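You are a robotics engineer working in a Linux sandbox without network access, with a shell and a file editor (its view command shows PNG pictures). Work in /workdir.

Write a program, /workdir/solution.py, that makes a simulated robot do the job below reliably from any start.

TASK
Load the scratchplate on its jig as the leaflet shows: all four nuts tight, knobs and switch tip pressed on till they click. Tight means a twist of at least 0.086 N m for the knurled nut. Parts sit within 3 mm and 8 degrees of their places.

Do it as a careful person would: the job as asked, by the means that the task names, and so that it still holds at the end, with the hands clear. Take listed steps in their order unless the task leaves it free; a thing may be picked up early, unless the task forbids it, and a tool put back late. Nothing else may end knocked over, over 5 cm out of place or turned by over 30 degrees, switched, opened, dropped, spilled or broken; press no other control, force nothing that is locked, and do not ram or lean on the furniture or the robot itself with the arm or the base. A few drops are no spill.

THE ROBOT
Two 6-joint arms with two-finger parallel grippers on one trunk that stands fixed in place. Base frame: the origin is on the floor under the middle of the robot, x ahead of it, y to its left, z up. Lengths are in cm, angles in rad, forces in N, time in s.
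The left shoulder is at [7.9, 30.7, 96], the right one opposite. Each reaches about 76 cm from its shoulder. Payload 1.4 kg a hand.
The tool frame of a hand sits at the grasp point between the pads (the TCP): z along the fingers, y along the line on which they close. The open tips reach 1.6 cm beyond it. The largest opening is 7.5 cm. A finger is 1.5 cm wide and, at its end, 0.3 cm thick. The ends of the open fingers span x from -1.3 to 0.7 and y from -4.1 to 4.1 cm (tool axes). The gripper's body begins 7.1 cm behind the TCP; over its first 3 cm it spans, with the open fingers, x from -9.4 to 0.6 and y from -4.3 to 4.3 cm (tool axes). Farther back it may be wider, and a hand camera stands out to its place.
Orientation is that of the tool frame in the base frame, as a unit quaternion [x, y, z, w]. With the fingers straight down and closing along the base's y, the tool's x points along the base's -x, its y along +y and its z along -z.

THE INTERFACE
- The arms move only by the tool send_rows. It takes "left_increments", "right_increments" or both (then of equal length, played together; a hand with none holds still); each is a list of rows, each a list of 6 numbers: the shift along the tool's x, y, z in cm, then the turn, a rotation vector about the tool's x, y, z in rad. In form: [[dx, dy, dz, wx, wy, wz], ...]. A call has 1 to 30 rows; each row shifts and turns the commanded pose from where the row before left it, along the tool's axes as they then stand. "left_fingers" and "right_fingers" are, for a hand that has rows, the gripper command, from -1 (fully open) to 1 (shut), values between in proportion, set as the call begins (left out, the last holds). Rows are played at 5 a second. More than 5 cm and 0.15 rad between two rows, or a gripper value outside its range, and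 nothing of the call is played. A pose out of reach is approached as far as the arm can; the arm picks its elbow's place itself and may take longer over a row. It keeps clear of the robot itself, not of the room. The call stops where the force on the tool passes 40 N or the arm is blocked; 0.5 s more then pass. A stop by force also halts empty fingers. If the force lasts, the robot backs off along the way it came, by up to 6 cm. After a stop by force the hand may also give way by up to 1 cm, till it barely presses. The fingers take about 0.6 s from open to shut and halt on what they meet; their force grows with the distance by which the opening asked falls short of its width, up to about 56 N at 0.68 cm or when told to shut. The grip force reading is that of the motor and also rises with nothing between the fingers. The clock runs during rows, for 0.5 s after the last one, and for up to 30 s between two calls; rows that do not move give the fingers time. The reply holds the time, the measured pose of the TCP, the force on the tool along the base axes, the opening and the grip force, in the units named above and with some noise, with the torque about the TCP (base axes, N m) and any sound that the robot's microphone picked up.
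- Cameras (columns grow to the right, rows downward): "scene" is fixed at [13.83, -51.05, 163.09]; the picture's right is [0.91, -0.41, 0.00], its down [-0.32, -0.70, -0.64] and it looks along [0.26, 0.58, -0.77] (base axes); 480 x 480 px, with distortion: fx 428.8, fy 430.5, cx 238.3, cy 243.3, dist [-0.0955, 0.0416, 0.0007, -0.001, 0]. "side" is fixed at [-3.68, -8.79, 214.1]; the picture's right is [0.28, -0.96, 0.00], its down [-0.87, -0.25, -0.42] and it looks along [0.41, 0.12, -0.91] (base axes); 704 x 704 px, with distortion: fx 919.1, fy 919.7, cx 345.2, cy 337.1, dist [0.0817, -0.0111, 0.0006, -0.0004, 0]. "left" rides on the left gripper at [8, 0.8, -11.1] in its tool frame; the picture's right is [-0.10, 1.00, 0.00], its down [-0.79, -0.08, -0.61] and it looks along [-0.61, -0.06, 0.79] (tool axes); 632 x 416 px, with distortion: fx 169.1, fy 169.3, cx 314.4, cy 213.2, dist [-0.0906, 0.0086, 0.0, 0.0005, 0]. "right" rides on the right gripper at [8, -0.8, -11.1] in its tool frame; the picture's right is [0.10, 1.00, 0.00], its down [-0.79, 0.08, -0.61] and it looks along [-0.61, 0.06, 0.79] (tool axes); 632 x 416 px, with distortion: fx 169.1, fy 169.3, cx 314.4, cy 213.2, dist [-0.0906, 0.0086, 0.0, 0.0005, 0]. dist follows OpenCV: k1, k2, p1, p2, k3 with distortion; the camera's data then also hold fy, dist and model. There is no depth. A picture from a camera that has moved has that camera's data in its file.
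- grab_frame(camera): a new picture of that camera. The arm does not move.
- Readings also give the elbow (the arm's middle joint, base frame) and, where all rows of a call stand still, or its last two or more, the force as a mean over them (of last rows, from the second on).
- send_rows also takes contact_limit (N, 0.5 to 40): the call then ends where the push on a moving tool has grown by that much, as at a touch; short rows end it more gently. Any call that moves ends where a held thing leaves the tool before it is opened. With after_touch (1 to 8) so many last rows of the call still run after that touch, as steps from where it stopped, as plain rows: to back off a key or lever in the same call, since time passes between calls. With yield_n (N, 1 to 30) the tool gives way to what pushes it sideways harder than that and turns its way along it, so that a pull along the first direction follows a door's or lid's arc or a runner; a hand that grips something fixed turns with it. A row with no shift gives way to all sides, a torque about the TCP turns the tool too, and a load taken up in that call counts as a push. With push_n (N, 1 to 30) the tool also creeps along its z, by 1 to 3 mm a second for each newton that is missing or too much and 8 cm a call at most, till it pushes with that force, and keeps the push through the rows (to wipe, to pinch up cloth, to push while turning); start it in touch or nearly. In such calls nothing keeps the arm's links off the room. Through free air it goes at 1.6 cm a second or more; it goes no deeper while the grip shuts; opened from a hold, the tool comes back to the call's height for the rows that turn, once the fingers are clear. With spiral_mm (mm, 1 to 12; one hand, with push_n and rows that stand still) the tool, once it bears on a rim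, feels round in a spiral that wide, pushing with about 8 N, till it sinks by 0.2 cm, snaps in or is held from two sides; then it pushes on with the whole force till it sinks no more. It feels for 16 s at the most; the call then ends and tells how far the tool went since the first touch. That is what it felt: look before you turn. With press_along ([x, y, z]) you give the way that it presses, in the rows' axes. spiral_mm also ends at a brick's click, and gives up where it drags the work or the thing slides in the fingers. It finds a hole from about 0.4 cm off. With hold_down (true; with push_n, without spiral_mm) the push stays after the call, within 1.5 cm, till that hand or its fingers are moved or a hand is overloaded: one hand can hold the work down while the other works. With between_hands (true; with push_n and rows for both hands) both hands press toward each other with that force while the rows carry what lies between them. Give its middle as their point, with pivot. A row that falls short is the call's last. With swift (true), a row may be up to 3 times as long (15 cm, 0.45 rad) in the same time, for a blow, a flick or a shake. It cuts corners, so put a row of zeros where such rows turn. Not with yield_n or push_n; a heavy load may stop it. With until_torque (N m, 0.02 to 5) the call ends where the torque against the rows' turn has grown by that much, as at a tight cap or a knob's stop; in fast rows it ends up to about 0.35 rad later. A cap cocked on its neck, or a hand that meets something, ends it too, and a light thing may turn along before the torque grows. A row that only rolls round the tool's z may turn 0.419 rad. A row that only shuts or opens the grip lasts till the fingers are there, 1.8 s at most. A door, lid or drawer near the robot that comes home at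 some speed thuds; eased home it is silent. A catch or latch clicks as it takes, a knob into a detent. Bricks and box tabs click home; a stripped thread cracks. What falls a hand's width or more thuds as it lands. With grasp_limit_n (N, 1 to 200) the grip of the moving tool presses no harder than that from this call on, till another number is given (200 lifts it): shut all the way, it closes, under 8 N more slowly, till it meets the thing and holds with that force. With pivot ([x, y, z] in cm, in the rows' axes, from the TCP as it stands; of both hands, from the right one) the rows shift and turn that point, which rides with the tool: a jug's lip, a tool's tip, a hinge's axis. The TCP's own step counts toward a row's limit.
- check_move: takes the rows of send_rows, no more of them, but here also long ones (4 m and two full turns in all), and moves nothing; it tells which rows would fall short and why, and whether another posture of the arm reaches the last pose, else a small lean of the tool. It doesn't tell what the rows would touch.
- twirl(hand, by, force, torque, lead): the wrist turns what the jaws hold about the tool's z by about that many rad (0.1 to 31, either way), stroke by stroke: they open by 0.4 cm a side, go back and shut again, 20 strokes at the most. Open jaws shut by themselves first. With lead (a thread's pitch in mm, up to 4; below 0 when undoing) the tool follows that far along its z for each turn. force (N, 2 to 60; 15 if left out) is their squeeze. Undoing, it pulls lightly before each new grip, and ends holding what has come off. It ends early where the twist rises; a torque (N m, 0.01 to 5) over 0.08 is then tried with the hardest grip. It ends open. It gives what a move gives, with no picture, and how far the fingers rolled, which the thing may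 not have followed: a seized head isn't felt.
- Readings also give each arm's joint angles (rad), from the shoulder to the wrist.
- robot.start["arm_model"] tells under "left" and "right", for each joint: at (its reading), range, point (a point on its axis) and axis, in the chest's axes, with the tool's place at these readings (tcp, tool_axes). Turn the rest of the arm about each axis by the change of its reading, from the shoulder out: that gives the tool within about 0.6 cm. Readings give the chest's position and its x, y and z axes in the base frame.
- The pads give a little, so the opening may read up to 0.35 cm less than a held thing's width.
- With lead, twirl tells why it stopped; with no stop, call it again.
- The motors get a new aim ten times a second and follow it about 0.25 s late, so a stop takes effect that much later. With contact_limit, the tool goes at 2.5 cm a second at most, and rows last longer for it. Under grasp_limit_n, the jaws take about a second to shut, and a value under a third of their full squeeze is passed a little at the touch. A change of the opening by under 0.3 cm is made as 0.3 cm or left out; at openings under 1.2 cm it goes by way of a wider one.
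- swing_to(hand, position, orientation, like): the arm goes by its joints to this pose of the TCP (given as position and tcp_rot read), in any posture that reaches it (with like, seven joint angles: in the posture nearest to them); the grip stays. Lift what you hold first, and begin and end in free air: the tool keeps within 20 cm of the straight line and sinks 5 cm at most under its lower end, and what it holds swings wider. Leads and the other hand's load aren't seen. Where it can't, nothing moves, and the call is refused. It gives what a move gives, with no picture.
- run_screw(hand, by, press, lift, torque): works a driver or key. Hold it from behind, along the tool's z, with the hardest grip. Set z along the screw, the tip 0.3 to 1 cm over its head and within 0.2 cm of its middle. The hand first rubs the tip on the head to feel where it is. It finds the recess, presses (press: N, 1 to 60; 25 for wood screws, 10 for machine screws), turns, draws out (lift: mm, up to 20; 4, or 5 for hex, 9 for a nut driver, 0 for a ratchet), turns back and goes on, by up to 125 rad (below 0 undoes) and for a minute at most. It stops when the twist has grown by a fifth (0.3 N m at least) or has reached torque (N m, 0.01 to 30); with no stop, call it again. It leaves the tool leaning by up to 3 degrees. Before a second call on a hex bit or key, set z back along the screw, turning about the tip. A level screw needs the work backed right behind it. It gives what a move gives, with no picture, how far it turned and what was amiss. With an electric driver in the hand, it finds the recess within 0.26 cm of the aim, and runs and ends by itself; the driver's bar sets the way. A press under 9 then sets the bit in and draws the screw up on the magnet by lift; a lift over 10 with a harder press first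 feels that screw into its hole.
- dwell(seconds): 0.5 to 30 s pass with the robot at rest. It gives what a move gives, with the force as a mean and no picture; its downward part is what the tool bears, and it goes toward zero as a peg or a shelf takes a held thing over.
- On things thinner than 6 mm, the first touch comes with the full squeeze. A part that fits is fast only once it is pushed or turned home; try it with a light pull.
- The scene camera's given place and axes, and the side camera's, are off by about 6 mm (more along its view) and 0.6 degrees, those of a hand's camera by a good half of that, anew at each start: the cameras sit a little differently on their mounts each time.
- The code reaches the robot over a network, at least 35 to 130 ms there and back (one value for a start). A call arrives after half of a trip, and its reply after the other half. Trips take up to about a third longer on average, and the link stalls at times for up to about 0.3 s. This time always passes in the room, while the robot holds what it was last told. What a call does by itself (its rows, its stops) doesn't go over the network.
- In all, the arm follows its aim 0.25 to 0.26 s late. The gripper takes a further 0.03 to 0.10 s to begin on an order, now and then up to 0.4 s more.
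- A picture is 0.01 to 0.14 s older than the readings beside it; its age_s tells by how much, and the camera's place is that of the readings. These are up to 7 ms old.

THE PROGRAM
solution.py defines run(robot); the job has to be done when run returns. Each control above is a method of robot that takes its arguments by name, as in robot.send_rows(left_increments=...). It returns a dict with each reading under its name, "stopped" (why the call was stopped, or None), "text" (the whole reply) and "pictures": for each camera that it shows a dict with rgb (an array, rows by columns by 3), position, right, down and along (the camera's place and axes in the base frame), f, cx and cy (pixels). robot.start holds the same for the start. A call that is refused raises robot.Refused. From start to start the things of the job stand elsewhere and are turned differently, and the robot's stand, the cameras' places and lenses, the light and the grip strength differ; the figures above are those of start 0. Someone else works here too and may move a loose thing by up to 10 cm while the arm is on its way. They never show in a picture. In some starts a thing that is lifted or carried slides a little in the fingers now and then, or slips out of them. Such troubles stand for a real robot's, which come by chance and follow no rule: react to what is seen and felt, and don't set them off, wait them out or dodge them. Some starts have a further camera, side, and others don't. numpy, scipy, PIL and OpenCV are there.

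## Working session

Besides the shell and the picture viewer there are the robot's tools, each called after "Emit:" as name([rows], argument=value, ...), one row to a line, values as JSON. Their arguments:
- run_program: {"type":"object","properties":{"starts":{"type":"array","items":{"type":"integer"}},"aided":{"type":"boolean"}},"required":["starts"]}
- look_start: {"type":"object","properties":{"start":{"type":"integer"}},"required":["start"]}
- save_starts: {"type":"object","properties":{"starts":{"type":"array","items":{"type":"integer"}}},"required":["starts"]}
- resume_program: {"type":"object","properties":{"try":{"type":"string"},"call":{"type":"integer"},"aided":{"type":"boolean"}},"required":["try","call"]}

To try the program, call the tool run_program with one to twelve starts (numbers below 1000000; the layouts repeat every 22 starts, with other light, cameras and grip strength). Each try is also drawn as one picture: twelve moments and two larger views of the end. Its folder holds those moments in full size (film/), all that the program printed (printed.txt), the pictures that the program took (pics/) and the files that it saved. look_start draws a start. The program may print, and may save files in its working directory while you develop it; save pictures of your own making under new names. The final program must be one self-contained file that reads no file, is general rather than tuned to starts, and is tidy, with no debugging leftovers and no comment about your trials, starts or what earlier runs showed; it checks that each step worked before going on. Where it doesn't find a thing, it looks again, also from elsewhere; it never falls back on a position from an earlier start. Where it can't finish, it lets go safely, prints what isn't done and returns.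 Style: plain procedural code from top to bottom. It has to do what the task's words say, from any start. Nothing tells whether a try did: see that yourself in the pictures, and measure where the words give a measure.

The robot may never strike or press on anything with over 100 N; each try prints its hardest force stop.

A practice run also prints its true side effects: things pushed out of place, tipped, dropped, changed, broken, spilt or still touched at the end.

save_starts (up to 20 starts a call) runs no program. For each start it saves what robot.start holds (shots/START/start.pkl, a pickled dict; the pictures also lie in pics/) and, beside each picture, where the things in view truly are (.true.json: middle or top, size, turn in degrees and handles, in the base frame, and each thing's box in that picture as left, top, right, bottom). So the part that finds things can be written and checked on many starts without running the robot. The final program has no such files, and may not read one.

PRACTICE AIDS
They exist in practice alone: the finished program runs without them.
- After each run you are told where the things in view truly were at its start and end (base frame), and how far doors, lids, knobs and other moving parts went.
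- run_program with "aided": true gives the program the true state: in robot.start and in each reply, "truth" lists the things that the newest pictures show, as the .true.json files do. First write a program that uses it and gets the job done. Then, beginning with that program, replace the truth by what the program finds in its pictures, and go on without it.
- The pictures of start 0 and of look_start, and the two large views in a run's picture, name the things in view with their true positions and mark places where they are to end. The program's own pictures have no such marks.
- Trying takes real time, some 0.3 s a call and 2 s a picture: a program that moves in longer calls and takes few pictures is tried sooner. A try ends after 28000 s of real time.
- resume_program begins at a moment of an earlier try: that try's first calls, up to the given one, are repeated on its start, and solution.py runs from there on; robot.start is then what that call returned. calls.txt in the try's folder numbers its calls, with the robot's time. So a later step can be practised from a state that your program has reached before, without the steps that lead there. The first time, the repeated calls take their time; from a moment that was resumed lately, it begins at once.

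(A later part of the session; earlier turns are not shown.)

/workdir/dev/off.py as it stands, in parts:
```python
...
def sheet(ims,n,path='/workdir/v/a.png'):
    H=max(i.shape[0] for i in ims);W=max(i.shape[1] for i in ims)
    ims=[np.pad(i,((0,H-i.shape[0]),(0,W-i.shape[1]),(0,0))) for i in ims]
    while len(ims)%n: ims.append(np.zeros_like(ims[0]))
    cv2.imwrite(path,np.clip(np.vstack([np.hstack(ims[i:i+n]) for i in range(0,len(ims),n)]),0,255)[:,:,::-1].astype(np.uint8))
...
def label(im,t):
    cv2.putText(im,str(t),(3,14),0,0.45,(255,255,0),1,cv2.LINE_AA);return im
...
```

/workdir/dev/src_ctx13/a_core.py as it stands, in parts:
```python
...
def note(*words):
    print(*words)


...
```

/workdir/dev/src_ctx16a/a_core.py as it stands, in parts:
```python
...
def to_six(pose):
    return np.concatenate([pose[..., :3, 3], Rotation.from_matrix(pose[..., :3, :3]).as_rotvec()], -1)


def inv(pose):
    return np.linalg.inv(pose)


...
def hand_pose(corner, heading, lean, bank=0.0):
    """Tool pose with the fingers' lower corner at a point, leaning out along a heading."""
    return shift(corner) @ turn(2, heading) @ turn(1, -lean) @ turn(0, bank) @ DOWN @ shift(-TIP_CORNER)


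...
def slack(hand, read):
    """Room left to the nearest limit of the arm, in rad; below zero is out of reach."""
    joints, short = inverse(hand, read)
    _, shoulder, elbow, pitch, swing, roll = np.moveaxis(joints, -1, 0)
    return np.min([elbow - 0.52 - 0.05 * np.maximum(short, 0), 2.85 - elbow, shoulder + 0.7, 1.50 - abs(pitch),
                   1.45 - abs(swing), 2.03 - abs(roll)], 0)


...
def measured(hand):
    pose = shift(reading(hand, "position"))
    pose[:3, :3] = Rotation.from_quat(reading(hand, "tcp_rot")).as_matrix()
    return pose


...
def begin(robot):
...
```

Emit:
resume_program(try="045_start256", call=648)

```text
start 256: the program ran to its end; ended at 1498 s after 6 calls; force stops 0; side effects: pg tip is still touched; picture: runs/046_start256/film.png
truly, at the start (base frame, cm): single-coil pickup middle [39.5, 39.1, 75.0], turned 118.0 degrees; pickup cap middle [37.3, 20.7, 74.9], turned -101.0 degrees; single-coil pickup middle [30.4, 39.3, 75.0], turned 176.0 degrees; pickup cap middle [38.7, 13.4, 74.9], turned -96.0 degrees; single-coil pickup middle [38.5, 28.6, 75.0], turned -79.0 degrees; pickup cap middle [40.9, 7.2, 74.9], turned -70.0 degrees; toggle switch middle [44.6, -6.6, 76.5], turned -110.0 degrees; potentiometer middle [38.8, -0.9, 75.8], turned 82.0 degrees; potentiometer middle [38.5, -6.0, 75.8], turned -122.0 degrees; output jack middle [44.0, -11.6, 75.5], turned 98.0 degrees; tortoiseshell scratchplate middle [56.5, -7.6, 75.3], turned -92.0 degrees; knurled nut middle [34.1, 3.6, 75.5], turned -90.0 degrees; knurled nut middle [34.1, -0.2, 75.5], turned -90.0 degrees; knurled nut middle [34.1, -4.0, 75.5], turned -90.0 degrees; knurled nut middle [34.1, -7.8, 75.5], turned -90.0 degrees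; dome knob middle [38.7, -16.0, 74.9], turned -75.0 degrees
truly, at the end (base frame, cm): single-coil pickup middle [57.2, 19.4, 77.2], turned 90.0 degrees; pickup cap middle [57.2, 25.1, 77.4], turned -90.0 degrees; single-coil pickup middle [57.2, 25.0, 77.2], turned 90.0 degrees; pickup cap middle [57.1, 30.6, 77.4], turned -90.0 degrees; single-coil pickup middle [57.2, 30.6, 77.2], turned -90.0 degrees; pickup cap middle [57.2, 19.4, 77.4], turned -90.0 degrees; toggle switch middle [50.0, 27.8, 77.5], turned -90.0 degrees; potentiometer middle [49.5, 18.2, 77.9], turned -93.0 degrees; potentiometer middle [49.5, 23.0, 77.9], turned -90.0 degrees; output jack middle [51.1, 13.5, 76.9], turned 88.0 degrees; tortoiseshell scratchplate middle [54.8, 23.3, 77.7], turned -90.0 degrees; knurled nut middle [51.1, 13.5, 78.1], turned -100.0 degrees; knurled nut middle [49.9, 18.1, 78.1], turned -107.0 degrees; knurled nut middle [50.0, 27.8, 78.1], turned -108.0 degrees; knurled nut middle [49.9, 23.0, 78.1], turned -105.0 degrees; dome knob middle [38.7, -16.0, 74.9], turned -75.0 degrees
6.0]
chest axes: [[1.0, 0.0, 0.0], [0.0, 1.0, 0.0], [0.0, 0.0, 1.0]]
[0, 0.5, 0, 0, 0, 0] time_s: 1495.9
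left_position: [28.42, 29.6, 96.49]
left_tcp_rot: [-0.003, 1.0, 0.001, -0.001]
left_ft_force: [-0.9, 0.4, 0.3]
left_wrist_torque: [0.01, -0.02, 0.02]
left_gripper_width: 7.5
left_finger_force: 0.0
left_joint angles: [0.016, -0.012, 0.0, 1.897, 1.257, 1.573, 0.023]
left_elbow: [7.7, 29.98, 122.41]
right_position: [32.54, 10.45, 79.78]
right_tcp_rot: [-0.581, 0.746, -0.216, 0.244]
right_ft_force: [-0.1, -2.9, 0.7]
right_wrist_torque: [-0.04, 0.05, -0.03]
right_gripper_width: 0.81
right_finger_force: 44.2
right_joint angles: [1.208, 0.972, 0.0, 1.258, 0.682, 2.201, -0.19]
right_elbow: [14.51, -7.71, 110.91]
right joints allow a turn about the tool's z of: [2.269, -1.92]
chest position: [-0.0, 0.02, 96.0]
chest axes: [[1.0, 0.0, 0.0], [0.0, 1.0, 0.0], [0.0, 0.0, 1.0]]
[0, -0.5, 0, 0, 0, 0] time_s: 1496.9
left_position: [28.42, 29.6, 96.49]
left_tcp_rot: [-0.003, 1.0, 0.001, -0.001]
left_ft_force: [-0.1, -0.8, 0.2]
left_wrist_torque: [0.02, -0.01, 0.04]
left_gripper_width: 7.5
left_finger_force: 0.1
left_joint angles: [0.016, -0.012, 0.0, 1.897, 1.257, 1.573, 0.023]
left_elbow: [7.7, 29.98, 122.41]
right_position: [33.11, 10.14, 80.18]
right_tcp_rot: [-0.58, 0.746, -0.217, 0.244]
right_ft_force: [0.0, 1.0, -1.2]
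right_wrist_torque: [0.02, -0.02, -0.06]
right_gripper_width: 0.81
right_finger_force: 43.7
right_joint angles: [1.196, 0.963, 0.0, 1.26, 0.682, 2.199, -0.202]
right_elbow: [14.7, -7.99, 111.11]
right joints allow a turn about the tool's z of: [2.269, -1.92]
chest position: [-0.0, 0.02, 96.0]
chest axes: [[1.0, 0.0, 0.0], [0.0, 1.0, 0.0], [0.0, 0.0, 1.0]]
[0, 0, 0.5, 0, 0, 0] time_s: 1497.9
left_position: [28.42, 29.6, 96.49]
left_tcp_rot: [-0.003, 1.0, 0.001, -0.001]
left_ft_force: [-0.5, 0.4, -0.8]
left_wrist_torque: [-0.05, 0.01, -0.01]
left_gripper_width: 7.5
left_finger_force: 0.0
left_joint angles: [0.016, -0.012, 0.0, 1.897, 1.257, 1.573, 0.023]
left_elbow: [7.7, 29.98, 122.41]
right_position: [33.81, 10.09, 79.75]
right_tcp_rot: [-0.578, 0.747, -0.217, 0.246]
right_ft_force: [-0.4, 0.0, 2.6]
right_wrist_torque: [-0.02, 0.01, 0.0]
right_gripper_width: 0.81
right_finger_force: 44.1
right_joint angles: [1.183, 0.974, 0.0, 1.26, 0.661, 2.199, -0.216]
right_elbow: [15.01, -7.9, 110.82]
right joints allow a turn about the tool's z of: [2.269, -1.745]
chest position: [-0.0, 0.02, 96.0]
chest axes: [[1.0, 0.0, 0.0], [0.0, 1.0, 0.0], [0.0, 0.0, 1.0]]
```

```bash
cd /workdir; grep -v "^left_\|^chest\|right_wrist\|right_finger" runs/046_start256/printed.txt | head -60
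```

```text
time_s: 1491.9
right_position: [33.83, 10.22, 79.63]
right_tcp_rot: [-0.581, 0.746, -0.215, 0.245]
right_ft_force: [-2.2, -8.0, 1.1]
right_gripper_width: 0.81
right_joint angles: [1.182, 0.979, 0.0, 1.253, 0.66, 2.194, -0.222]
right_elbow: [15.09, -7.9, 110.7]
right joints allow a turn about the tool's z of: [2.269, -1.745]
None
[0, 0, -0.5, 0, 0, 0] time_s: 1492.9
right_position: [33.28, 10.15, 80.13]
right_tcp_rot: [-0.581, 0.746, -0.216, 0.244]
right_ft_force: [0.7, -0.4, -2.1]
right_gripper_width: 0.81
right_joint angles: [1.192, 0.965, 0.0, 1.26, 0.681, 2.196, -0.208]
right_elbow: [14.81, -7.99, 111.0]
right joints allow a turn about the tool's z of: [2.269, -1.92]
[0.5, 0, 0, 0, 0, 0] time_s: 1493.9
right_position: [33.01, 9.2, 80.09]
right_tcp_rot: [-0.58, 0.747, -0.216, 0.243]
right_ft_force: [1.5, 4.5, -0.4]
right_gripper_width: 0.81
right_joint angles: [1.189, 0.927, 0.0, 1.333, 0.644, 2.196, -0.209]
right_elbow: [14.61, -8.51, 111.8]
right joints allow a turn about the tool's z of: [2.269, -1.92]
[-0.5, 0, 0, 0, 0, 0] time_s: 1494.9
right_position: [33.25, 10.23, 80.32]
right_tcp_rot: [-0.58, 0.746, -0.216, 0.245]
right_ft_force: [-2.0, -7.9, 2.2]
right_gripper_width: 0.81
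right_joint angles: [1.192, 0.96, 0.0, 1.258, 0.684, 2.196, -0.206]
right_elbow: [14.71, -7.99, 111.11]
right joints allow a turn about the tool's z of: [2.269, -1.92]
[0, 0.5, 0, 0, 0, 0] time_s: 1495.9
right_position: [32.54, 10.45, 79.78]
right_tcp_rot: [-0.581, 0.746, -0.216, 0.244]
right_ft_force: [-0.1, -2.9, 0.7]
right_gripper_width: 0.81
right_joint angles: [1.208, 0.972, 0.0, 1.258, 0.682, 2.201, -0.19]
right_elbow: [14.51, -7.71, 110.91]
right joints allow a turn about the tool's z of: [2.269, -1.92]
[0, -0.5, 0, 0, 0, 0] time_s: 1496.9
right_position: [33.11, 10.14, 80.18]
right_tcp_rot: [-0.58, 0.746, -0.217, 0.244]
right_ft_force: [0.0, 1.0, -1.2]
right_gripper_width: 0.81
right_joint angles: [1.196, 0.963, 0.0, 1.26, 0.682, 2.199, -0.202]
right_elbow: [14.7, -7.99, 111.11]
right joints allow a turn about the tool's z of: [2.269, -1.92]
[0, 0, 0.5, 0, 0, 0] time_s: 1497.9
right_position: [33.81, 10.09, 79.75]
right_tcp_rot: [-0.578, 0.747, -0.217, 0.246]
right_ft_force: [-0.4, 0.0, 2.6]
right_gripper_width: 0.81
right_joint angles: [1.183, 0.974, 0.0, 1.26, 0.661, 2.199, -0.216]
right_elbow: [15.01, -7.9, 110.82]
right joints allow a turn about the tool's z of: [2.269, -1.745]
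```

```bash
cd /workdir; grep -h "TEXT" runs/04[134]_start*/out.txt runs/038_start*/out.txt | grep -v "torque\|heard: [a-z]*$" | sed 's/^\[[0-9]* [0-9]*s\] *//; s/row [0-9]*/row N/g; s/[0-9.]* cm/X cm/g' | cut -c1-260 | sort | uniq -c | sort -rn | head -20; grep -B6 -A8 "BLOCKED" runs/044_start23[568]/out.txt | cut -c1-260
```

```text
     66 TEXT send_rows stopped in row N (left hand): the held thing left the tool; the commanded pose is now the measured one
      2 TEXT send_rows stopped in row N (right hand): the held thing left the tool; the commanded pose is now the measured one
      2 TEXT send_rows right hand out of reach, approached as far as the arm can: row N (row N: the arm would meet the other arm; short by X cm and 0.0 rad)
      1 TEXT send_rows stopped in row N (left hand): the force on the tool passed its limit at 40 N (the readings are from after the stop); the commanded pose is now the measured one
      1 TEXT send_rows right hand out of reach, approached as far as the arm can: row N (row N: the arm would meet the other arm; short by X cm and 0.07 rad)
      1 TEXT send_rows right hand out of reach, approached as far as the arm can: row N (row N: the arm would meet the other arm; short by X cm and 0.052 rad)
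      1 TEXT send_rows heard: thud | stopped in row N (left hand): the held thing left the tool; the commanded pose is now the measured one
runs/044_start235/out.txt-[680 1518s]   lag [ 0.101  0.082 -0.934 -0.    -0.016 -0.005] width 0.0 0.84 0.1 None
runs/044_start235/out.txt-[690 1538s] tip [0, 2] 0.085 [-17.77   -5.049   0.42 ] [0.869 0.495 0.   ] [(0.008657002821564674, np.float64(1.0)), (0.18509003520011902, np.float64(-1.0))]
runs/044_start235/out.txt-[690 1538s] plan tip left False -1.534
runs/044_start235/out.txt-[692 1545s] pick tip left [ 0.518 -0.4    0.   ]
runs/044_start235/out.txt-[693 1545s]   tip 0.106 [ 0.    -0.017  0.025 -0.044  0.     0.   ]
runs/044_start235/out.txt-[694 1548s]   lag [ 0.014  0.081 -0.855  0.002 -0.007 -0.009] width 0.0 0.84 0.1 None
runs/044_start235/out.txt:[702 1558s] BLOCKED the hand was held up on its way down
runs/044_start235/out.txt-[710 1574s] tip [0, 2] 0.051 [-17.788  -5.119   0.42 ] [0.863 0.506 0.   ] [(0.007558621000498533, np.float64(1.0)), (0.2179625779390335, np.float64(-1.0))]
runs/044_start235/out.txt-[710 1574s] plan tip left False -1.725
runs/044_start235/out.txt-[711 1580s] pick tip left [0.531 0.05  0.   ]
runs/044_start235/out.txt-[712 1580s]   tip inf [ 0.  0.  0. -0.  0.  0.]
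runs/044_start235/out.txt-[719 1597s] tip [0, 2] inf [-17.788  -5.119   0.42 ] [0.863 0.506 0.   ] [(0.02938103675842285, np.float64(1.0)), (0.0503806546330452, np.float64(-1.0))]
runs/044_start235/out.txt-[732 1620s] tip [0, 2] 0.112 [-20.091 -14.156   0.42 ] [-0.851  0.525  0.   ] [(0.254684180021286, np.float64(1.0)), (0.023848142474889755, np.float64(-1.0))]
runs/044_start235/out.txt-[732 1620s] plan tip left False -1.725
runs/044_start235/out.txt-[735 1632s] pick tip left [-0.553  0.05  -0.   ]
--
runs/044_start236/out.txt-[574 1267s] plan tip right False -2.675
runs/044_start236/out.txt-[591 1305s] pick tip right [-0.495 -0.4    0.   ]
runs/044_start236/out.txt-[592 1305s]   tip 0.221 [ 0.     0.04   0.037 -0.115 -0.    -0.   ]
runs/044_start236/out.txt-[594 1309s]   lag [ 0.068 -0.008 -0.098  0.002 -0.002 -0.003] width 0.82 0.84 39.6 None
runs/044_start236/out.txt-[595 1309s]   held [-0.086  0.007  0.101  0.004 -0.003 -0.002] (72, 72)
runs/044_start236/out.txt-[596 1309s]   TEXT send_rows right hand out of reach, approached as far as the arm can: row 16 (row 16: the arm would meet the other arm; short by 1.6 cm and 0.07 rad)
runs/044_start236/out.txt:[596 1314s] BLOCKED the arm was stopped on its way
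runs/044_start236/out.txt-[597 1314s]   TEXT send_rows right hand out of reach, approached as far as the arm can: row 1 (row 1: the arm would meet the other arm; short by 0.8 cm and 0.0 rad)
runs/044_start236/out.txt-[599 1321s]   slid? 0.7190913 0.71939063 0.04 0.719 0.719 [ 0.  0. -0.] [-20.844 -10.279   1.033] None
runs/044_start236/out.txt-[611 1345s] tip [0, 2] 0.043 [-20.172 -10.75    0.42 ] [ 0.622 -0.783  0.   ] [(0.07165561616420746, np.float64(1.0)), (0.028866834938526154, np.float64(-1.0))]
runs/044_start236/out.txt-[611 1345s] plan tip left False -0.766
runs/044_start236/out.txt-[613 1352s] pick tip left [-0.9  0.6  0. ]
runs/044_start236/out.txt-[614 1352s]   tip 0.069 [ 0.     0.015  0.03   0.032 -0.    -0.   ]
runs/044_start236/out.txt-[616 1356s]   lag [ 0.143 -0.061 -0.046  0.001 -0.003 -0.001] width 0.82 0.84 41.1 None
runs/044_start236/out.txt-[617 1356s]   held [-0.083  0.003  0.096  0.002 -0.005 -0.002] (50, 59)
--
runs/044_start238/out.txt-[519 1248s]   held [ 0.075  0.     0.065 -0.    -0.004  0.002] (25, 26)
runs/044_start238/out.txt-[521 1254s]   slid? 0.26333863 0.26333863 0.0 0.278 0.312 [ 0.    0.   -0.45] [-13.999  -9.674   0.83 ] None
runs/044_start238/out.txt-[532 1277s] tip [0, 2] 0.027 [-14.137  -9.67    0.78 ] [0. 0. 1.] [(-0.06866927444934845, np.float64(1.0)), (-0.05791695415973663, np.float64(1.0))]
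runs/044_start238/out.txt-[532 1277s] plan tip left True -0.04
runs/044_start238/out.txt-[534 1285s] pick tip left [-0.063  0.2   -0.   ]
runs/044_start238/out.txt-[535 1285s]   tip 0.033 [ 0.016 -0.006  0.    -0.    -0.    -2.489]
runs/044_start238/out.txt:[535 1285s] BLOCKED a pose is out of reach
runs/044_start238/out.txt-[536 1286s] plan tip left True -0.04
runs/044_start238/out.txt-[537 1292s] pick tip left [-1.767  0.2    0.   ]
runs/044_start238/out.txt-[538 1292s]   tip 0.1 [ 0.013 -0.119  0.     0.     0.     2.18 ]
runs/044_start238/out.txt-[540 1301s]   lag [ 0.017 -0.014 -0.048  0.002 -0.006 -0.003] width 0.8 0.84 43.4 None
runs/044_start238/out.txt-[541 1301s]   held [ 0.028  0.014  0.06   0.006 -0.006 -0.004] (49, 49)
runs/044_start238/out.txt-[543 1305s]   slid? 0.6600236 0.6923633 0.08 0.692 0.692 [ 0.  0. -0.] [-4.921  4.856  7.141] None
runs/044_start238/out.txt-[545 1308s]   align [ 0.014 -0.049 -0.018  0.     0.002  0.001] (47, 49)
runs/044_start238/out.txt-[546 1310s]     peck [0. 0.] 0.0 [ 0.026  0.046 -0.161]
```

```bash
cd /workdir; cat > dev/w82.py <<'EOF'
exec(open('dev/off.py').read())
import re
run=sys.argv[1]
ims=[]
for d in sorted(glob.glob(f'runs/{run}_start*')):
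    f=sorted(glob.glob(d+'/pics/*_left.png'),key=lambda s:int(os.path.basename(s).split('_')[0]))
    im=cv2.imread(f[-1])[:,:,::-1].copy()
    im=cv2.resize(im[60:300,140:490],None,fx=1.35,fy=1.35,interpolation=cv2.INTER_CUBIC)
    ims.append(label(im,d[-3:]))
sheet(ims,4)
ims=[]
for d in sorted(glob.glob(f'runs/{run}_start*')):
    f=sorted(glob.glob(d+'/film/11_*.png'))[0]
    im=cv2.imread(f)[:,:,::-1].copy(); print(im.shape)
    ims.append(label(im,d[-3:]))
sheet(ims,4,'/workdir/v/b.png')
EOF
python3 dev/w82.py 045; grep -n "def fit_tip" -A48 src/c_parts.py; grep -h "  tip [0-9]" runs/04[134]_start*/out.txt | awk '{print $NF}' | tr -d ']' | awk '{if ($1+0>0.3||$1+0<-0.3) n++} END{print n, NR}'
```

```text
(400, 640, 3)
(400, 640, 3)
(400, 640, 3)
(400, 640, 3)
(400, 640, 3)
(400, 640, 3)
(400, 640, 3)
(400, 640, 3)
(400, 640, 3)
(400, 640, 3)
(400, 640, 3)
(400, 640, 3)
420:def fit_tip(views, pose):
421-    """The tip's pose near a guess, standing or lying, and how far its blots are from that in the worst view."""
422-    middle = apply(pose, (0, 0, 0.78))
423-    blots = [amber_blot(view, middle) for view in views]
424-    if any(blot is None for blot in blots):
425-        return pose, np.inf
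426-    eyes, rays, axes = (np.array(column) for column in zip(*blots))
427-    across, normals = np.eye(3) - rays[:, :, None] * rays[:, None], np.cross(rays, axes)
428-    way = np.linalg.eigh(normals[:, :2].T @ normals[:, :2])[1][:, 0]
429-    way = way * np.copysign(1, way @ pose[:2, 2])
430-    fits = []
431-    for height, stance in ((0.78, turn(1, np.pi * (pose[2, 2] < -0.8)) @ shift(0, 0, -0.78)), (0.42, LYING)):
432-        z = support(middle) + height
433-        x, y = np.linalg.solve(across.sum(0)[:2, :2], np.einsum("nij,nj->i", across, eyes - [0, 0, z])[:2])
434-        found = flat(x, y, np.arctan2(way[1], way[0]), z) @ stance
435-        misses = np.linalg.norm(np.einsum("nij,nj->ni", across, eyes - [x, y, z]), axis=1)
436-        fits.append((found, float(np.hypot(misses, 0.7 * normals @ found[:3, 2]).max())))
437-    return min(fits, key=lambda fit: fit[1])
438-
439-
440-def hollowness(view, middle, axis, length, diameter):
441-    """How much the end of a round part toward the camera looks like a dark hole in a lighter ring.
442-
443-    Also which end that is: 1 is the one that the axis points to."""
444-    ray = view["pose"][:3, 3] - middle
445-    end, across, on_face = np.sign(ray @ axis), np.linalg.svd(ray[None])[2][1:], np.linalg.svd(axis[None])[2][1:]
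446-    centres = middle + end * axis * length / 2 + HOLE_GRID[6:-6, 6:-6].reshape(-1, 1, 2) @ across
447-    red = view["rgb"][..., 0].astype(np.float32)
448-    face = sample(red, pixels(view, centres + np.vstack([(0, 0), disc(0.72 * diameter, count=10)]) @ on_face))
449-    side = sample(red, pixels(view, middle + disc(0.3, count=6) @ across)).mean()
450-    return float((np.sort(face[:, 1:], 1)[:, :2].mean(1) - face[:, 0]).max() / side), end
451-
452-
453-# The colours of each kind's solids, and how it may lie when it has fallen: its tilt and its turn about its own axis.
454-COATS = {"pickup": ("black", "coil copper", "black"), "cap": ("cream",), "switch": ("steel",) * 3,
455-         "pot": ("steel", "coil amber", "steel", "brass amber"), "jack": ("black", "steel"), "knob": ("black",),
456-         "nut": ("brass",)}
457-SIDEWAYS = [(np.pi / 2, 0), (np.pi / 2, np.pi / 2)]
458-FALLEN = {"pickup": [(1.85, 0), (np.pi, 0)], "cap": [(np.pi / 2, 0)], "switch": SIDEWAYS, "jack": SIDEWAYS,
459-          "pot": [(tilt, spin) for tilt in (np.pi / 2, 1.94) for spin in (0.23, np.pi - 0.23)],
460-          "knob": [(np.pi / 2, 0)], "nut": []}
461-
462-# The holes that tell a kind's two ends apart: their places along its x, their width, and the end that they are in.
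463-HOLES = {"cap": (np.linspace(-2.6, 2.6, 6), 0.5, 1), "knob": ((0.0,), 0.6, -1)}
464-
465-
466-def coat_scores(views, kind, poses, others=()):
467-    """From 0 to 1: how well the colours in the views fit each of many poses, all near the middle one."""
468-    middle, total, count = poses[len(poses) // 2], np.zeros(len(poses)), 0
2 115
```

View /workdir/v/a.png

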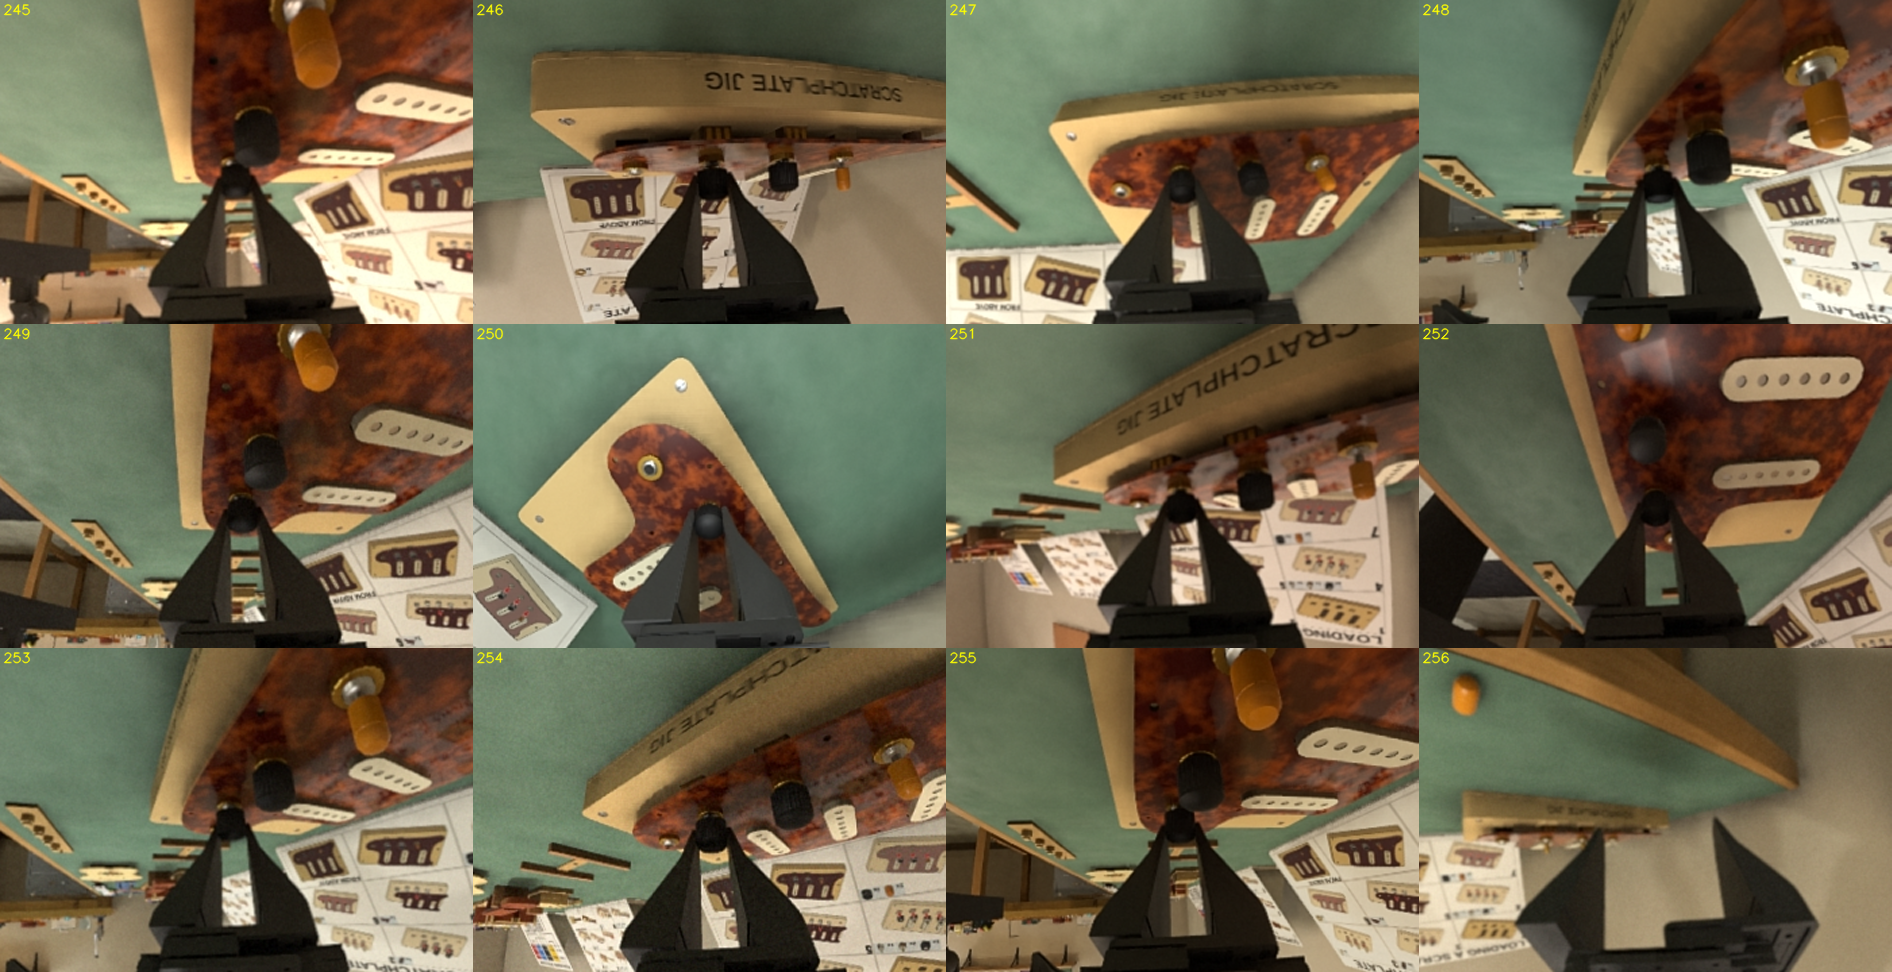

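View /workdir/v/b.png

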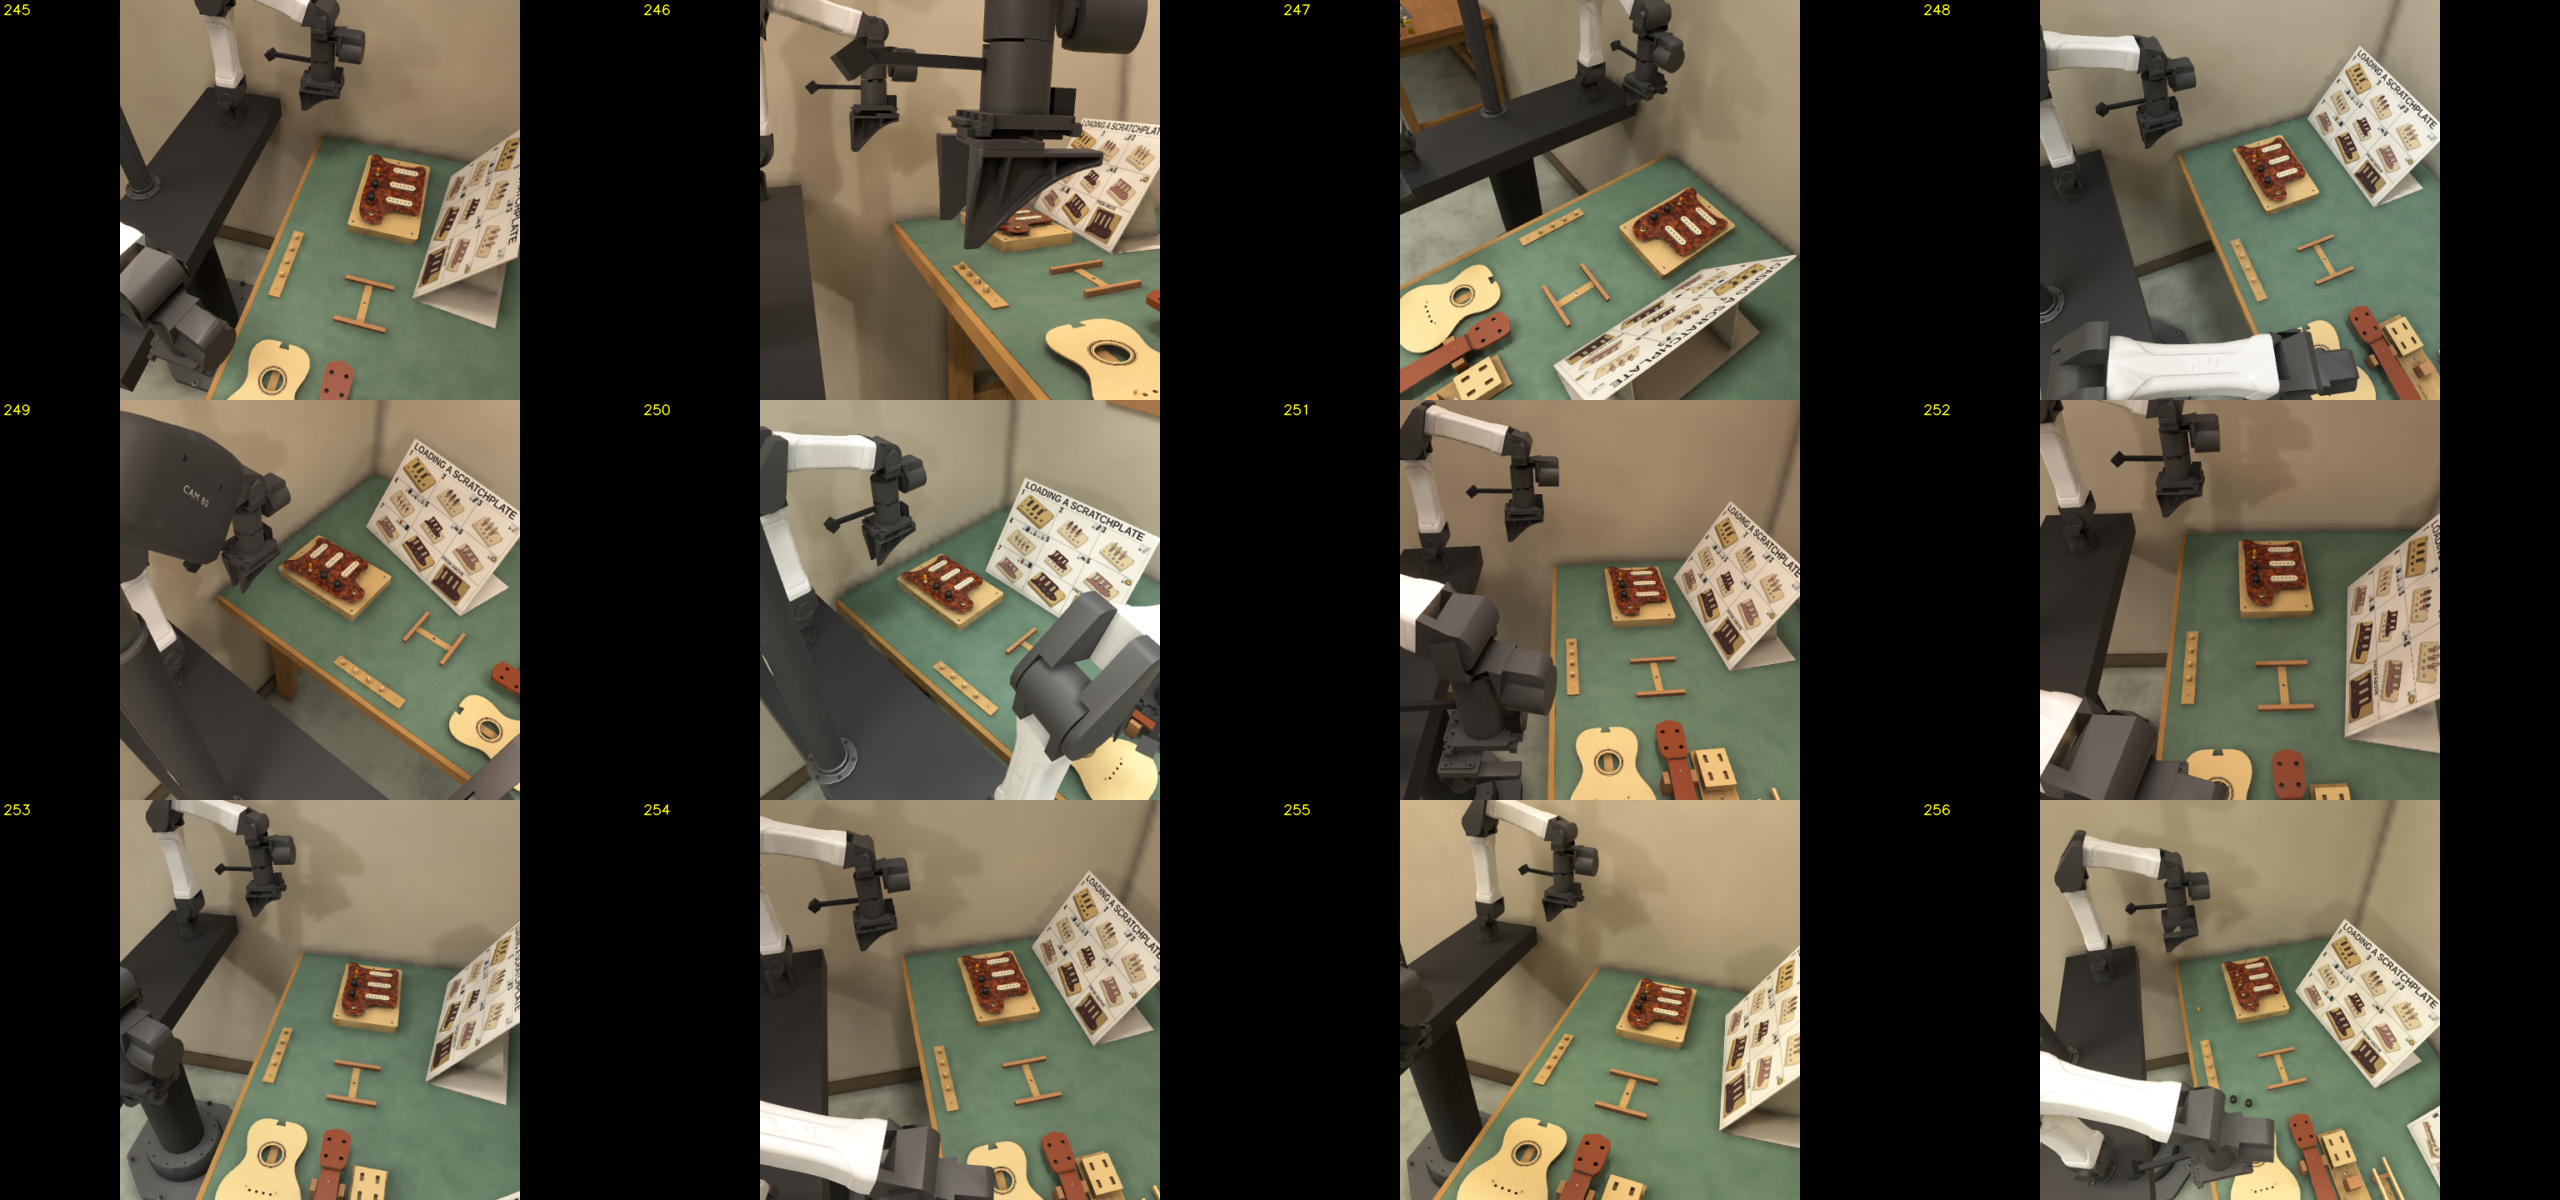

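```bash
cd /workdir; sed -n 138,172p src/a_core.py; cat build.sh; cat > dev/x90.py <<'EOF'
def main(robot):
    import re, pickle, time
    begin(robot)
    rng=np.random.default_rng(1); out=[]; t0=time.time()
    here=measured("right")
    n=0
    while n<70 and time.time()-t0<150:
        heading,lean,x,z=rng.uniform(-1.6,2.6),rng.uniform(-0.65,0.9),rng.uniform(24,48),rng.choice([75,78,81,85,90])
        ys=np.arange(29)*1.2-2
        poses=hand_pose(np.c_[np.full(29,x),ys,np.full(29,z)],heading,lean)
        ok=slack("right",poses)>0.05
        if not ok[0]: continue
        poses=poses[:np.argmin([*ok,False])]
        if len(poses)<12: continue
        rows=[];last=here
        for p in poses:
            rows.append(to_six(inv(last)@p).round(4).tolist());last=p
        try: r=robot.r.check_move(right_increments=rows)
        except Exception as e:
            note('ERR',str(e)[:200]); n+=1; continue
        n+=1
        L=' | '.join(l for l in r['text'].split('\n') if not l.startswith(('time_s','left_','right_','chest')))
        note(round(heading,2),round(lean,2),round(x,1),z,len(poses),L[:700])
        out.append((poses,r['text']))
    pickle.dump(out,open('probe.pkl','wb'))
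    note(measured("left"))
EOF
./build.sh dev/x90.py
```

```text
def inverse(hand, pose):
    """Joint angles for read poses, and by how much the arm is too short for them."""
    x, y, z = np.moveaxis(apply(pose, WRIST) - [6, 30 * SIDE[hand], 96], -1, 0)
    azimuth = np.arctan2(y, x)
    local = turn(2, -azimuth) @ pose
    swing = np.arcsin(np.clip(local[..., 1, 2], -1, 1))
    pitch = np.arctan2(local[..., 0, 2], -local[..., 2, 2])
    roll = yaw_of(turn(0, -swing) @ turn(1, pitch) @ local @ DOWN)
    out, up = np.hypot(x, y) - 2 - 7.4 * np.sin(pitch), z + 7.4 * np.cos(pitch)
    span = np.hypot(out, up)
    bend = np.arccos(np.clip((span ** 2 - 26.4 ** 2 - FOREARM ** 2) / (2 * 26.4 * FOREARM), -1, 1))
    shoulder = np.pi / 2 - np.arctan2(up, out) - np.arctan2(FOREARM * np.sin(bend), 26.4 + FOREARM * np.cos(bend))
    elbow = bend + FOREARM_ANGLE
    return np.stack([azimuth, shoulder, elbow, np.pi - shoulder - elbow - pitch, swing, roll], -1), span - 26.4 - FOREARM


def correction(hand, joints, errors):
    """What lies between the read tool pose and the true one, in the tool frame."""
    pitches = np.cumsum(joints[..., 1:4], -1)
    hand_load = np.sin(pitches[..., 2])
    forearm_load = np.sin(pitches[..., 1] - FOREARM_ANGLE) + 0.35 * hand_load
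    bent = joints + errors[6:12]
    bent[..., 1:4] += errors[12:15] * np.stack(
        [np.sin(pitches[..., 0]) + 0.6 * forearm_load, forearm_load, hand_load], -1)
    return inv(forward(hand, joints)) @ forward(hand, bent) @ to_pose(errors[15:21])


def true_pose(hand, read):
    """Bench pose of the tool for a read pose."""
    arm = state[hand]
    base = inv(state["bench"] @ to_pose(arm["errors"][:6]))
    return base @ read @ correction(hand, inverse(hand, read)[0], arm["errors"]) @ arm["drift"]


def read_pose(hand, pose):
#!/bin/bash
cd /workdir; cat src/[a-y]_*.py dev/hooks.py "$@" > solution.py; python3 -m py_compile solution.py
```

Emit:
resume_program(try="045_start256", call=648)

```text
start 256: the program ran to its end; ended at 1499 s after 70 calls; force stops 0; side effects: pg tip is still touched; picture: runs/047_start256/film.png
truly, at the start (base frame, cm): single-coil pickup middle [39.5, 39.1, 75.0], turned 118.0 degrees; pickup cap middle [37.3, 20.7, 74.9], turned -101.0 degrees; single-coil pickup middle [30.4, 39.3, 75.0], turned 176.0 degrees; pickup cap middle [38.7, 13.4, 74.9], turned -96.0 degrees; single-coil pickup middle [38.5, 28.6, 75.0], turned -79.0 degrees; pickup cap middle [40.9, 7.2, 74.9], turned -70.0 degrees; toggle switch middle [44.6, -6.6, 76.5], turned -110.0 degrees; potentiometer middle [38.8, -0.9, 75.8], turned 82.0 degrees; potentiometer middle [38.5, -6.0, 75.8], turned -122.0 degrees; output jack middle [44.0, -11.6, 75.5], turned 98.0 degrees; tortoiseshell scratchplate middle [56.5, -7.6, 75.3], turned -92.0 degrees; knurled nut middle [34.1, 3.6, 75.5], turned -90.0 degrees; knurled nut middle [34.1, -0.2, 75.5], turned -90.0 degrees; knurled nut middle [34.1, -4.0, 75.5], turned -90.0 degrees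; knurled nut middle [34.1, -7.8, 75.5], turned -90.0 degrees; dome knob middle [38.7, -16.0, 74.9], turned -75.0 degrees
truly, at the end (base frame, cm): single-coil pickup middle [57.2, 19.4, 77.2], turned 90.0 degrees; pickup cap middle [57.2, 25.1, 77.4], turned -90.0 degrees; single-coil pickup middle [57.2, 25.0, 77.2], turned 90.0 degrees; pickup cap middle [57.1, 30.6, 77.4], turned -90.0 degrees; single-coil pickup middle [57.2, 30.6, 77.2], turned -90.0 degrees; pickup cap middle [57.2, 19.4, 77.4], turned -90.0 degrees; toggle switch middle [50.0, 27.8, 77.5], turned -90.0 degrees; potentiometer middle [49.5, 18.2, 77.9], turned -93.0 degrees; potentiometer middle [49.5, 23.0, 77.9], turned -90.0 degrees; output jack middle [51.1, 13.5, 76.9], turned 88.0 degrees; tortoiseshell scratchplate middle [54.8, 23.3, 77.7], turned -90.0 degrees; knurled nut middle [51.1, 13.5, 78.1], turned -100.0 degrees; knurled nut middle [49.9, 18.1, 78.1], turned -107.0 degrees; knurled nut middle [50.0, 27.8, 78.1], turned -108.0 degrees; knurled nut middle [49.9, 23.0, 78.1], turned -105.0 degrees; dome knob middle [38.7, -16.0, 74.9], turned -75.0 degrees
```

```bash
cd /workdir; cut -c1-330 runs/047_start256/out.txt | head -40; grep -c "other arm" runs/047_start256/out.txt; sed -n 172,186p src/a_core.py
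```

```text
[0 1492s] 0.55 0.82 27.5 90 26 right hand would fall short: row 24, 25, 26 (row 24: the arm would meet the other arm; short by 0.5 cm and 0.0 rad; no clear posture reaches the last pose from here; it does with the tool turned by [0.157, 0.087, 0.192] rad about the base axes)
[0 1492s] 0.12 0.2 24.7 90 15 every row is in reach
[0 1492s] -0.33 0.05 27.2 78 17 right hand would fall short: row 17 (row 17: the arm would meet the other arm; short by 0.9 cm and 0.0 rad; no clear posture reaches the last pose from here; it does with the tool turned by [0.227, 0.122, 0.017] rad about the base axes)
[0 1492s] 1.44 0.19 30.6 90 12 every row is in reach
[0 1492s] 1.02 0.55 38.7 75 21 every row is in reach
[0 1492s] 0.55 0.52 27.6 81 23 right hand would fall short: row 18, 19, 20, 21, 22, 23 (row 18: the arm would meet the other arm; short by 1.1 cm and 0.0 rad; no clear posture reaches the last pose from here)
[0 1492s] 1.42 0.65 30.8 81 26 right hand would fall short: row 21, 22, 23, 24, 25, 26 (row 21: the arm would meet the other arm; short by 0.8 cm and 0.0 rad; no clear posture reaches the last pose from here; it does with the tool turned by [0.401, 0.244, 0.227] rad about the base axes)
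[0 1492s] 1.09 0.6 47.1 78 16 every row is in reach
[0 1492s] -0.57 0.54 29.1 85 12 every row is in reach
[0 1492s] -0.85 -0.04 24.1 85 19 right hand would fall short: row 18, 19 (row 18: the arm would meet the other arm; short by 0.6 cm and 0.0 rad; no clear posture reaches the last pose from here; it does with the tool turned by [0.192, 0.175, 0.0] rad about the base axes)
[0 1492s] -0.0 0.47 39.7 75 15 every row is in reach
[0 1492s] -0.16 0.19 28.7 85 15 right hand would fall short: row 15 (row 15: the arm would meet the other arm; short by 0.9 cm and 0.0 rad; no clear posture reaches the last pose from here; it does with the tool turned by [0.209, 0.157, 0.035] rad about the base axes)
[0 1492s] -0.58 -0.25 25.8 90 15 every row is in reach
[0 1492s] 1.65 0.58 42.2 85 15 every row is in reach
[0 1492s] 2.25 0.42 36.0 81 14 every row is in reach
[0 1492s] 0.53 0.57 31.1 75 23 right hand would fall short: row 19, 20, 21, 22, 23 (row 19: the arm would meet the other arm; short by 0.9 cm and 0.0 rad; no clear posture reaches the last pose from here; it does with the tool turned by [0.384, 0.227, 0.279] rad about the base axes)
[0 1492s] 1.63 0.16 27.6 75 17 right hand would fall short: row 15, 16, 17 (row 15: the arm would meet the other arm; short by 1.1 cm and 0.0 rad; no clear posture reaches the last pose from here; it does with the tool turned by [0.175, 0.192, 0.035] rad about the base axes)
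[0 1492s] -0.63 0.65 33.4 78 13 right hand would fall short: row 13 (row 13: the arm would meet the other arm; short by 1.3 cm and 0.0 rad; no clear posture reaches the last pose from here; it does with the tool turned by [0.157, 0.209, 0.0] rad about the base axes)
[0 1492s] 0.94 0.6 39.1 81 21 right hand would fall short: row 20, 21 (row 20: the arm would meet the other arm; short by 0.9 cm and 0.0 rad; no clear posture reaches the last pose from here; it does with the tool turned by [0.244, 0.017, 0.105] rad about the base axes)
[0 1492s] -0.04 0.09 27.1 78 16 right hand would fall short: row 16 (row 16: the arm would meet the other arm; short by 1.1 cm and 0.0 rad; no clear posture reaches the last pose from here; it does with the tool turned by [0.192, 0.175, 0.017] rad about the base axes)
[0 1492s] 0.94 0.68 41.6 75 23 every row is in reach
[0 1492s] -0.39 0.56 30.0 85 15 right hand would fall short: row 13, 14, 15 (row 13: the arm would meet the other arm; short by 0.5 cm and 0.0 rad; no clear posture reaches the last pose from here; it does with the tool turned by [0.209, 0.105, 0.105] rad about the base axes)
[0 1492s] 0.62 0.3 24.8 85 18 right hand would fall short: row 17, 18 (row 17: the arm would meet the other arm; short by 1.3 cm and 0.0 rad; no clear posture reaches the last pose from here; it does with the tool turned by [0.209, 0.14, 0.07] rad about the base axes)
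[0 1492s] -0.49 -0.2 26.3 90 13 every row is in reach
[0 1492s] 1.13 0.29 24.8 85 19 right hand would fall short: row 18, 19 (row 18: the arm would meet the other arm; short by 1.3 cm and 0.0 rad; no clear posture reaches the last pose from here; it does with the tool turned by [0.244, 0.087, 0.052] rad about the base axes)
[0 1492s] 0.2 0.41 27.8 78 20 right hand would fall short: row 1, 2, 3, 4, 5, 6, 7, 8, 9, 10, 11, 12, 13, 14, 15, 16, 17, 18, 19, 20 (row 1: the arm would meet the robot's body; short by 2.5 cm and 0.209 rad; no clear posture reaches the last pose from here)
[0 1492s] -1.04 -0.05 32.1 78 14 every row is in reach
[0 1492s] 1.11 0.82 32.4 90 27 right hand would fall short: row 27 (row 27: the arm would meet the other arm; short by 1.4 cm and 0.0 rad; no clear posture reaches the last pose from here; it does with the tool turned by [0.227, 0.035, 0.14] rad about the base axes)
[0 1492s] 0.71 0.21 36.0 78 13 every row is in reach
[0 1492s] 0.82 0.85 35.0 81 28 right hand would fall short: row 22, 23, 24, 25, 26, 27, 28 (row 22: the arm would meet the other arm; short by 0.6 cm and 0.0 rad; no clear posture reaches the last pose from here; it does with the tool turned by [0.436, -0.07, 0.279] rad about the base axes)
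[0 1492s] 2.38 0.36 38.0 75 12 every row is in reach
[0 1492s] -0.58 0.12 36.5 78 12 every row is in reach
[0 1492s] -0.43 0.76 36.4 85 13 right hand would fall short: row 11, 12, 13 (row 11: the arm would meet the other arm; short by 0.3 cm and 0.0 rad; no clear posture reaches the last pose from here; it does with the tool turned by [0.192, 0.105, 0.122] rad about the base axes)
[0 1492s] -0.87 0.1 33.0 78 15 every row is in reach
[0 1492s] 1.02 0.12 24.9 81 16 right hand would fall short: row 13, 14, 15, 16 (row 13: the arm would meet the other arm; short by 0.9 cm and 0.0 rad; no clear posture reaches the last pose from here; it does with the tool turned by [0.227, -0.14, 0.0] rad about the base axes)
[0 1492s] 2.28 0.38 27.9 78 19 right hand would fall short: row 17, 18, 19 (row 17: the arm would meet the other arm; short by 0.8 cm and 0.0 rad; no clear posture reaches the last pose from here; it does with the tool turned by [0.192, 0.175, 0.0] rad about the base axes)
[0 1492s] 0.25 0.33 33.1 81 16 right hand would fall short: row 15, 16 (row 15: the arm would meet the other arm; short by 0.6 cm and 0.0 rad; no clear posture reaches the last pose from here; it does with the tool turned by [0.122, 0.227, 0.052] rad about the base axes)
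[0 1492s] 1.3 0.64 32.6 78 25 right hand would fall short: row 22, 23, 24, 25 (row 22: the arm would meet the other arm; short by 1.2 cm and 0.0 rad; no clear posture reaches the last pose from here; it does with the tool turned by [0.244, -0.07, 0.0] rad about the base axes)
[0 1492s] 1.81 0.87 28.7 90 27 right hand would fall short: row 27 (row 27: the arm would meet the other arm; short by 0.6 cm and 0.0 rad; no clear posture reaches the last pose from here; it does with the tool turned by [0.035, -0.157, -0.192] rad about the base axes)
[0 1492s] 0.01 0.88 33.7 85 20 right hand would fall short: row 16, 17, 18, 19, 20 (row 16: the arm would meet the other arm; short by 0.9 cm and 0.0 rad; no clear posture reaches the last pose from here; it does with the tool turned by [0.175, 0.0, 0.209] rad about the base axes)
34
def read_pose(hand, pose):
    """The pose that the arm has to read for the tool to be at a bench pose."""
    arm = state[hand]
    wanted = read = state["bench"] @ to_pose(arm["errors"][:6]) @ pose @ inv(arm["drift"])
    for _ in range(3):
        read = wanted @ inv(correction(hand, inverse(hand, read)[0], arm["errors"]))
    return read


def slack(hand, read):
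    """Room left to the nearest limit of the arm, in rad; below zero is out of reach."""
    joints, short = inverse(hand, read)
    _, shoulder, elbow, pitch, swing, roll = np.moveaxis(joints, -1, 0)
    return np.min([elbow - 0.52 - 0.05 * np.maximum(short, 0), 2.85 - elbow, shoulder + 0.7, 1.50 - abs(pitch),
                   1.45 - abs(swing), 2.03 - abs(roll)], 0)
```

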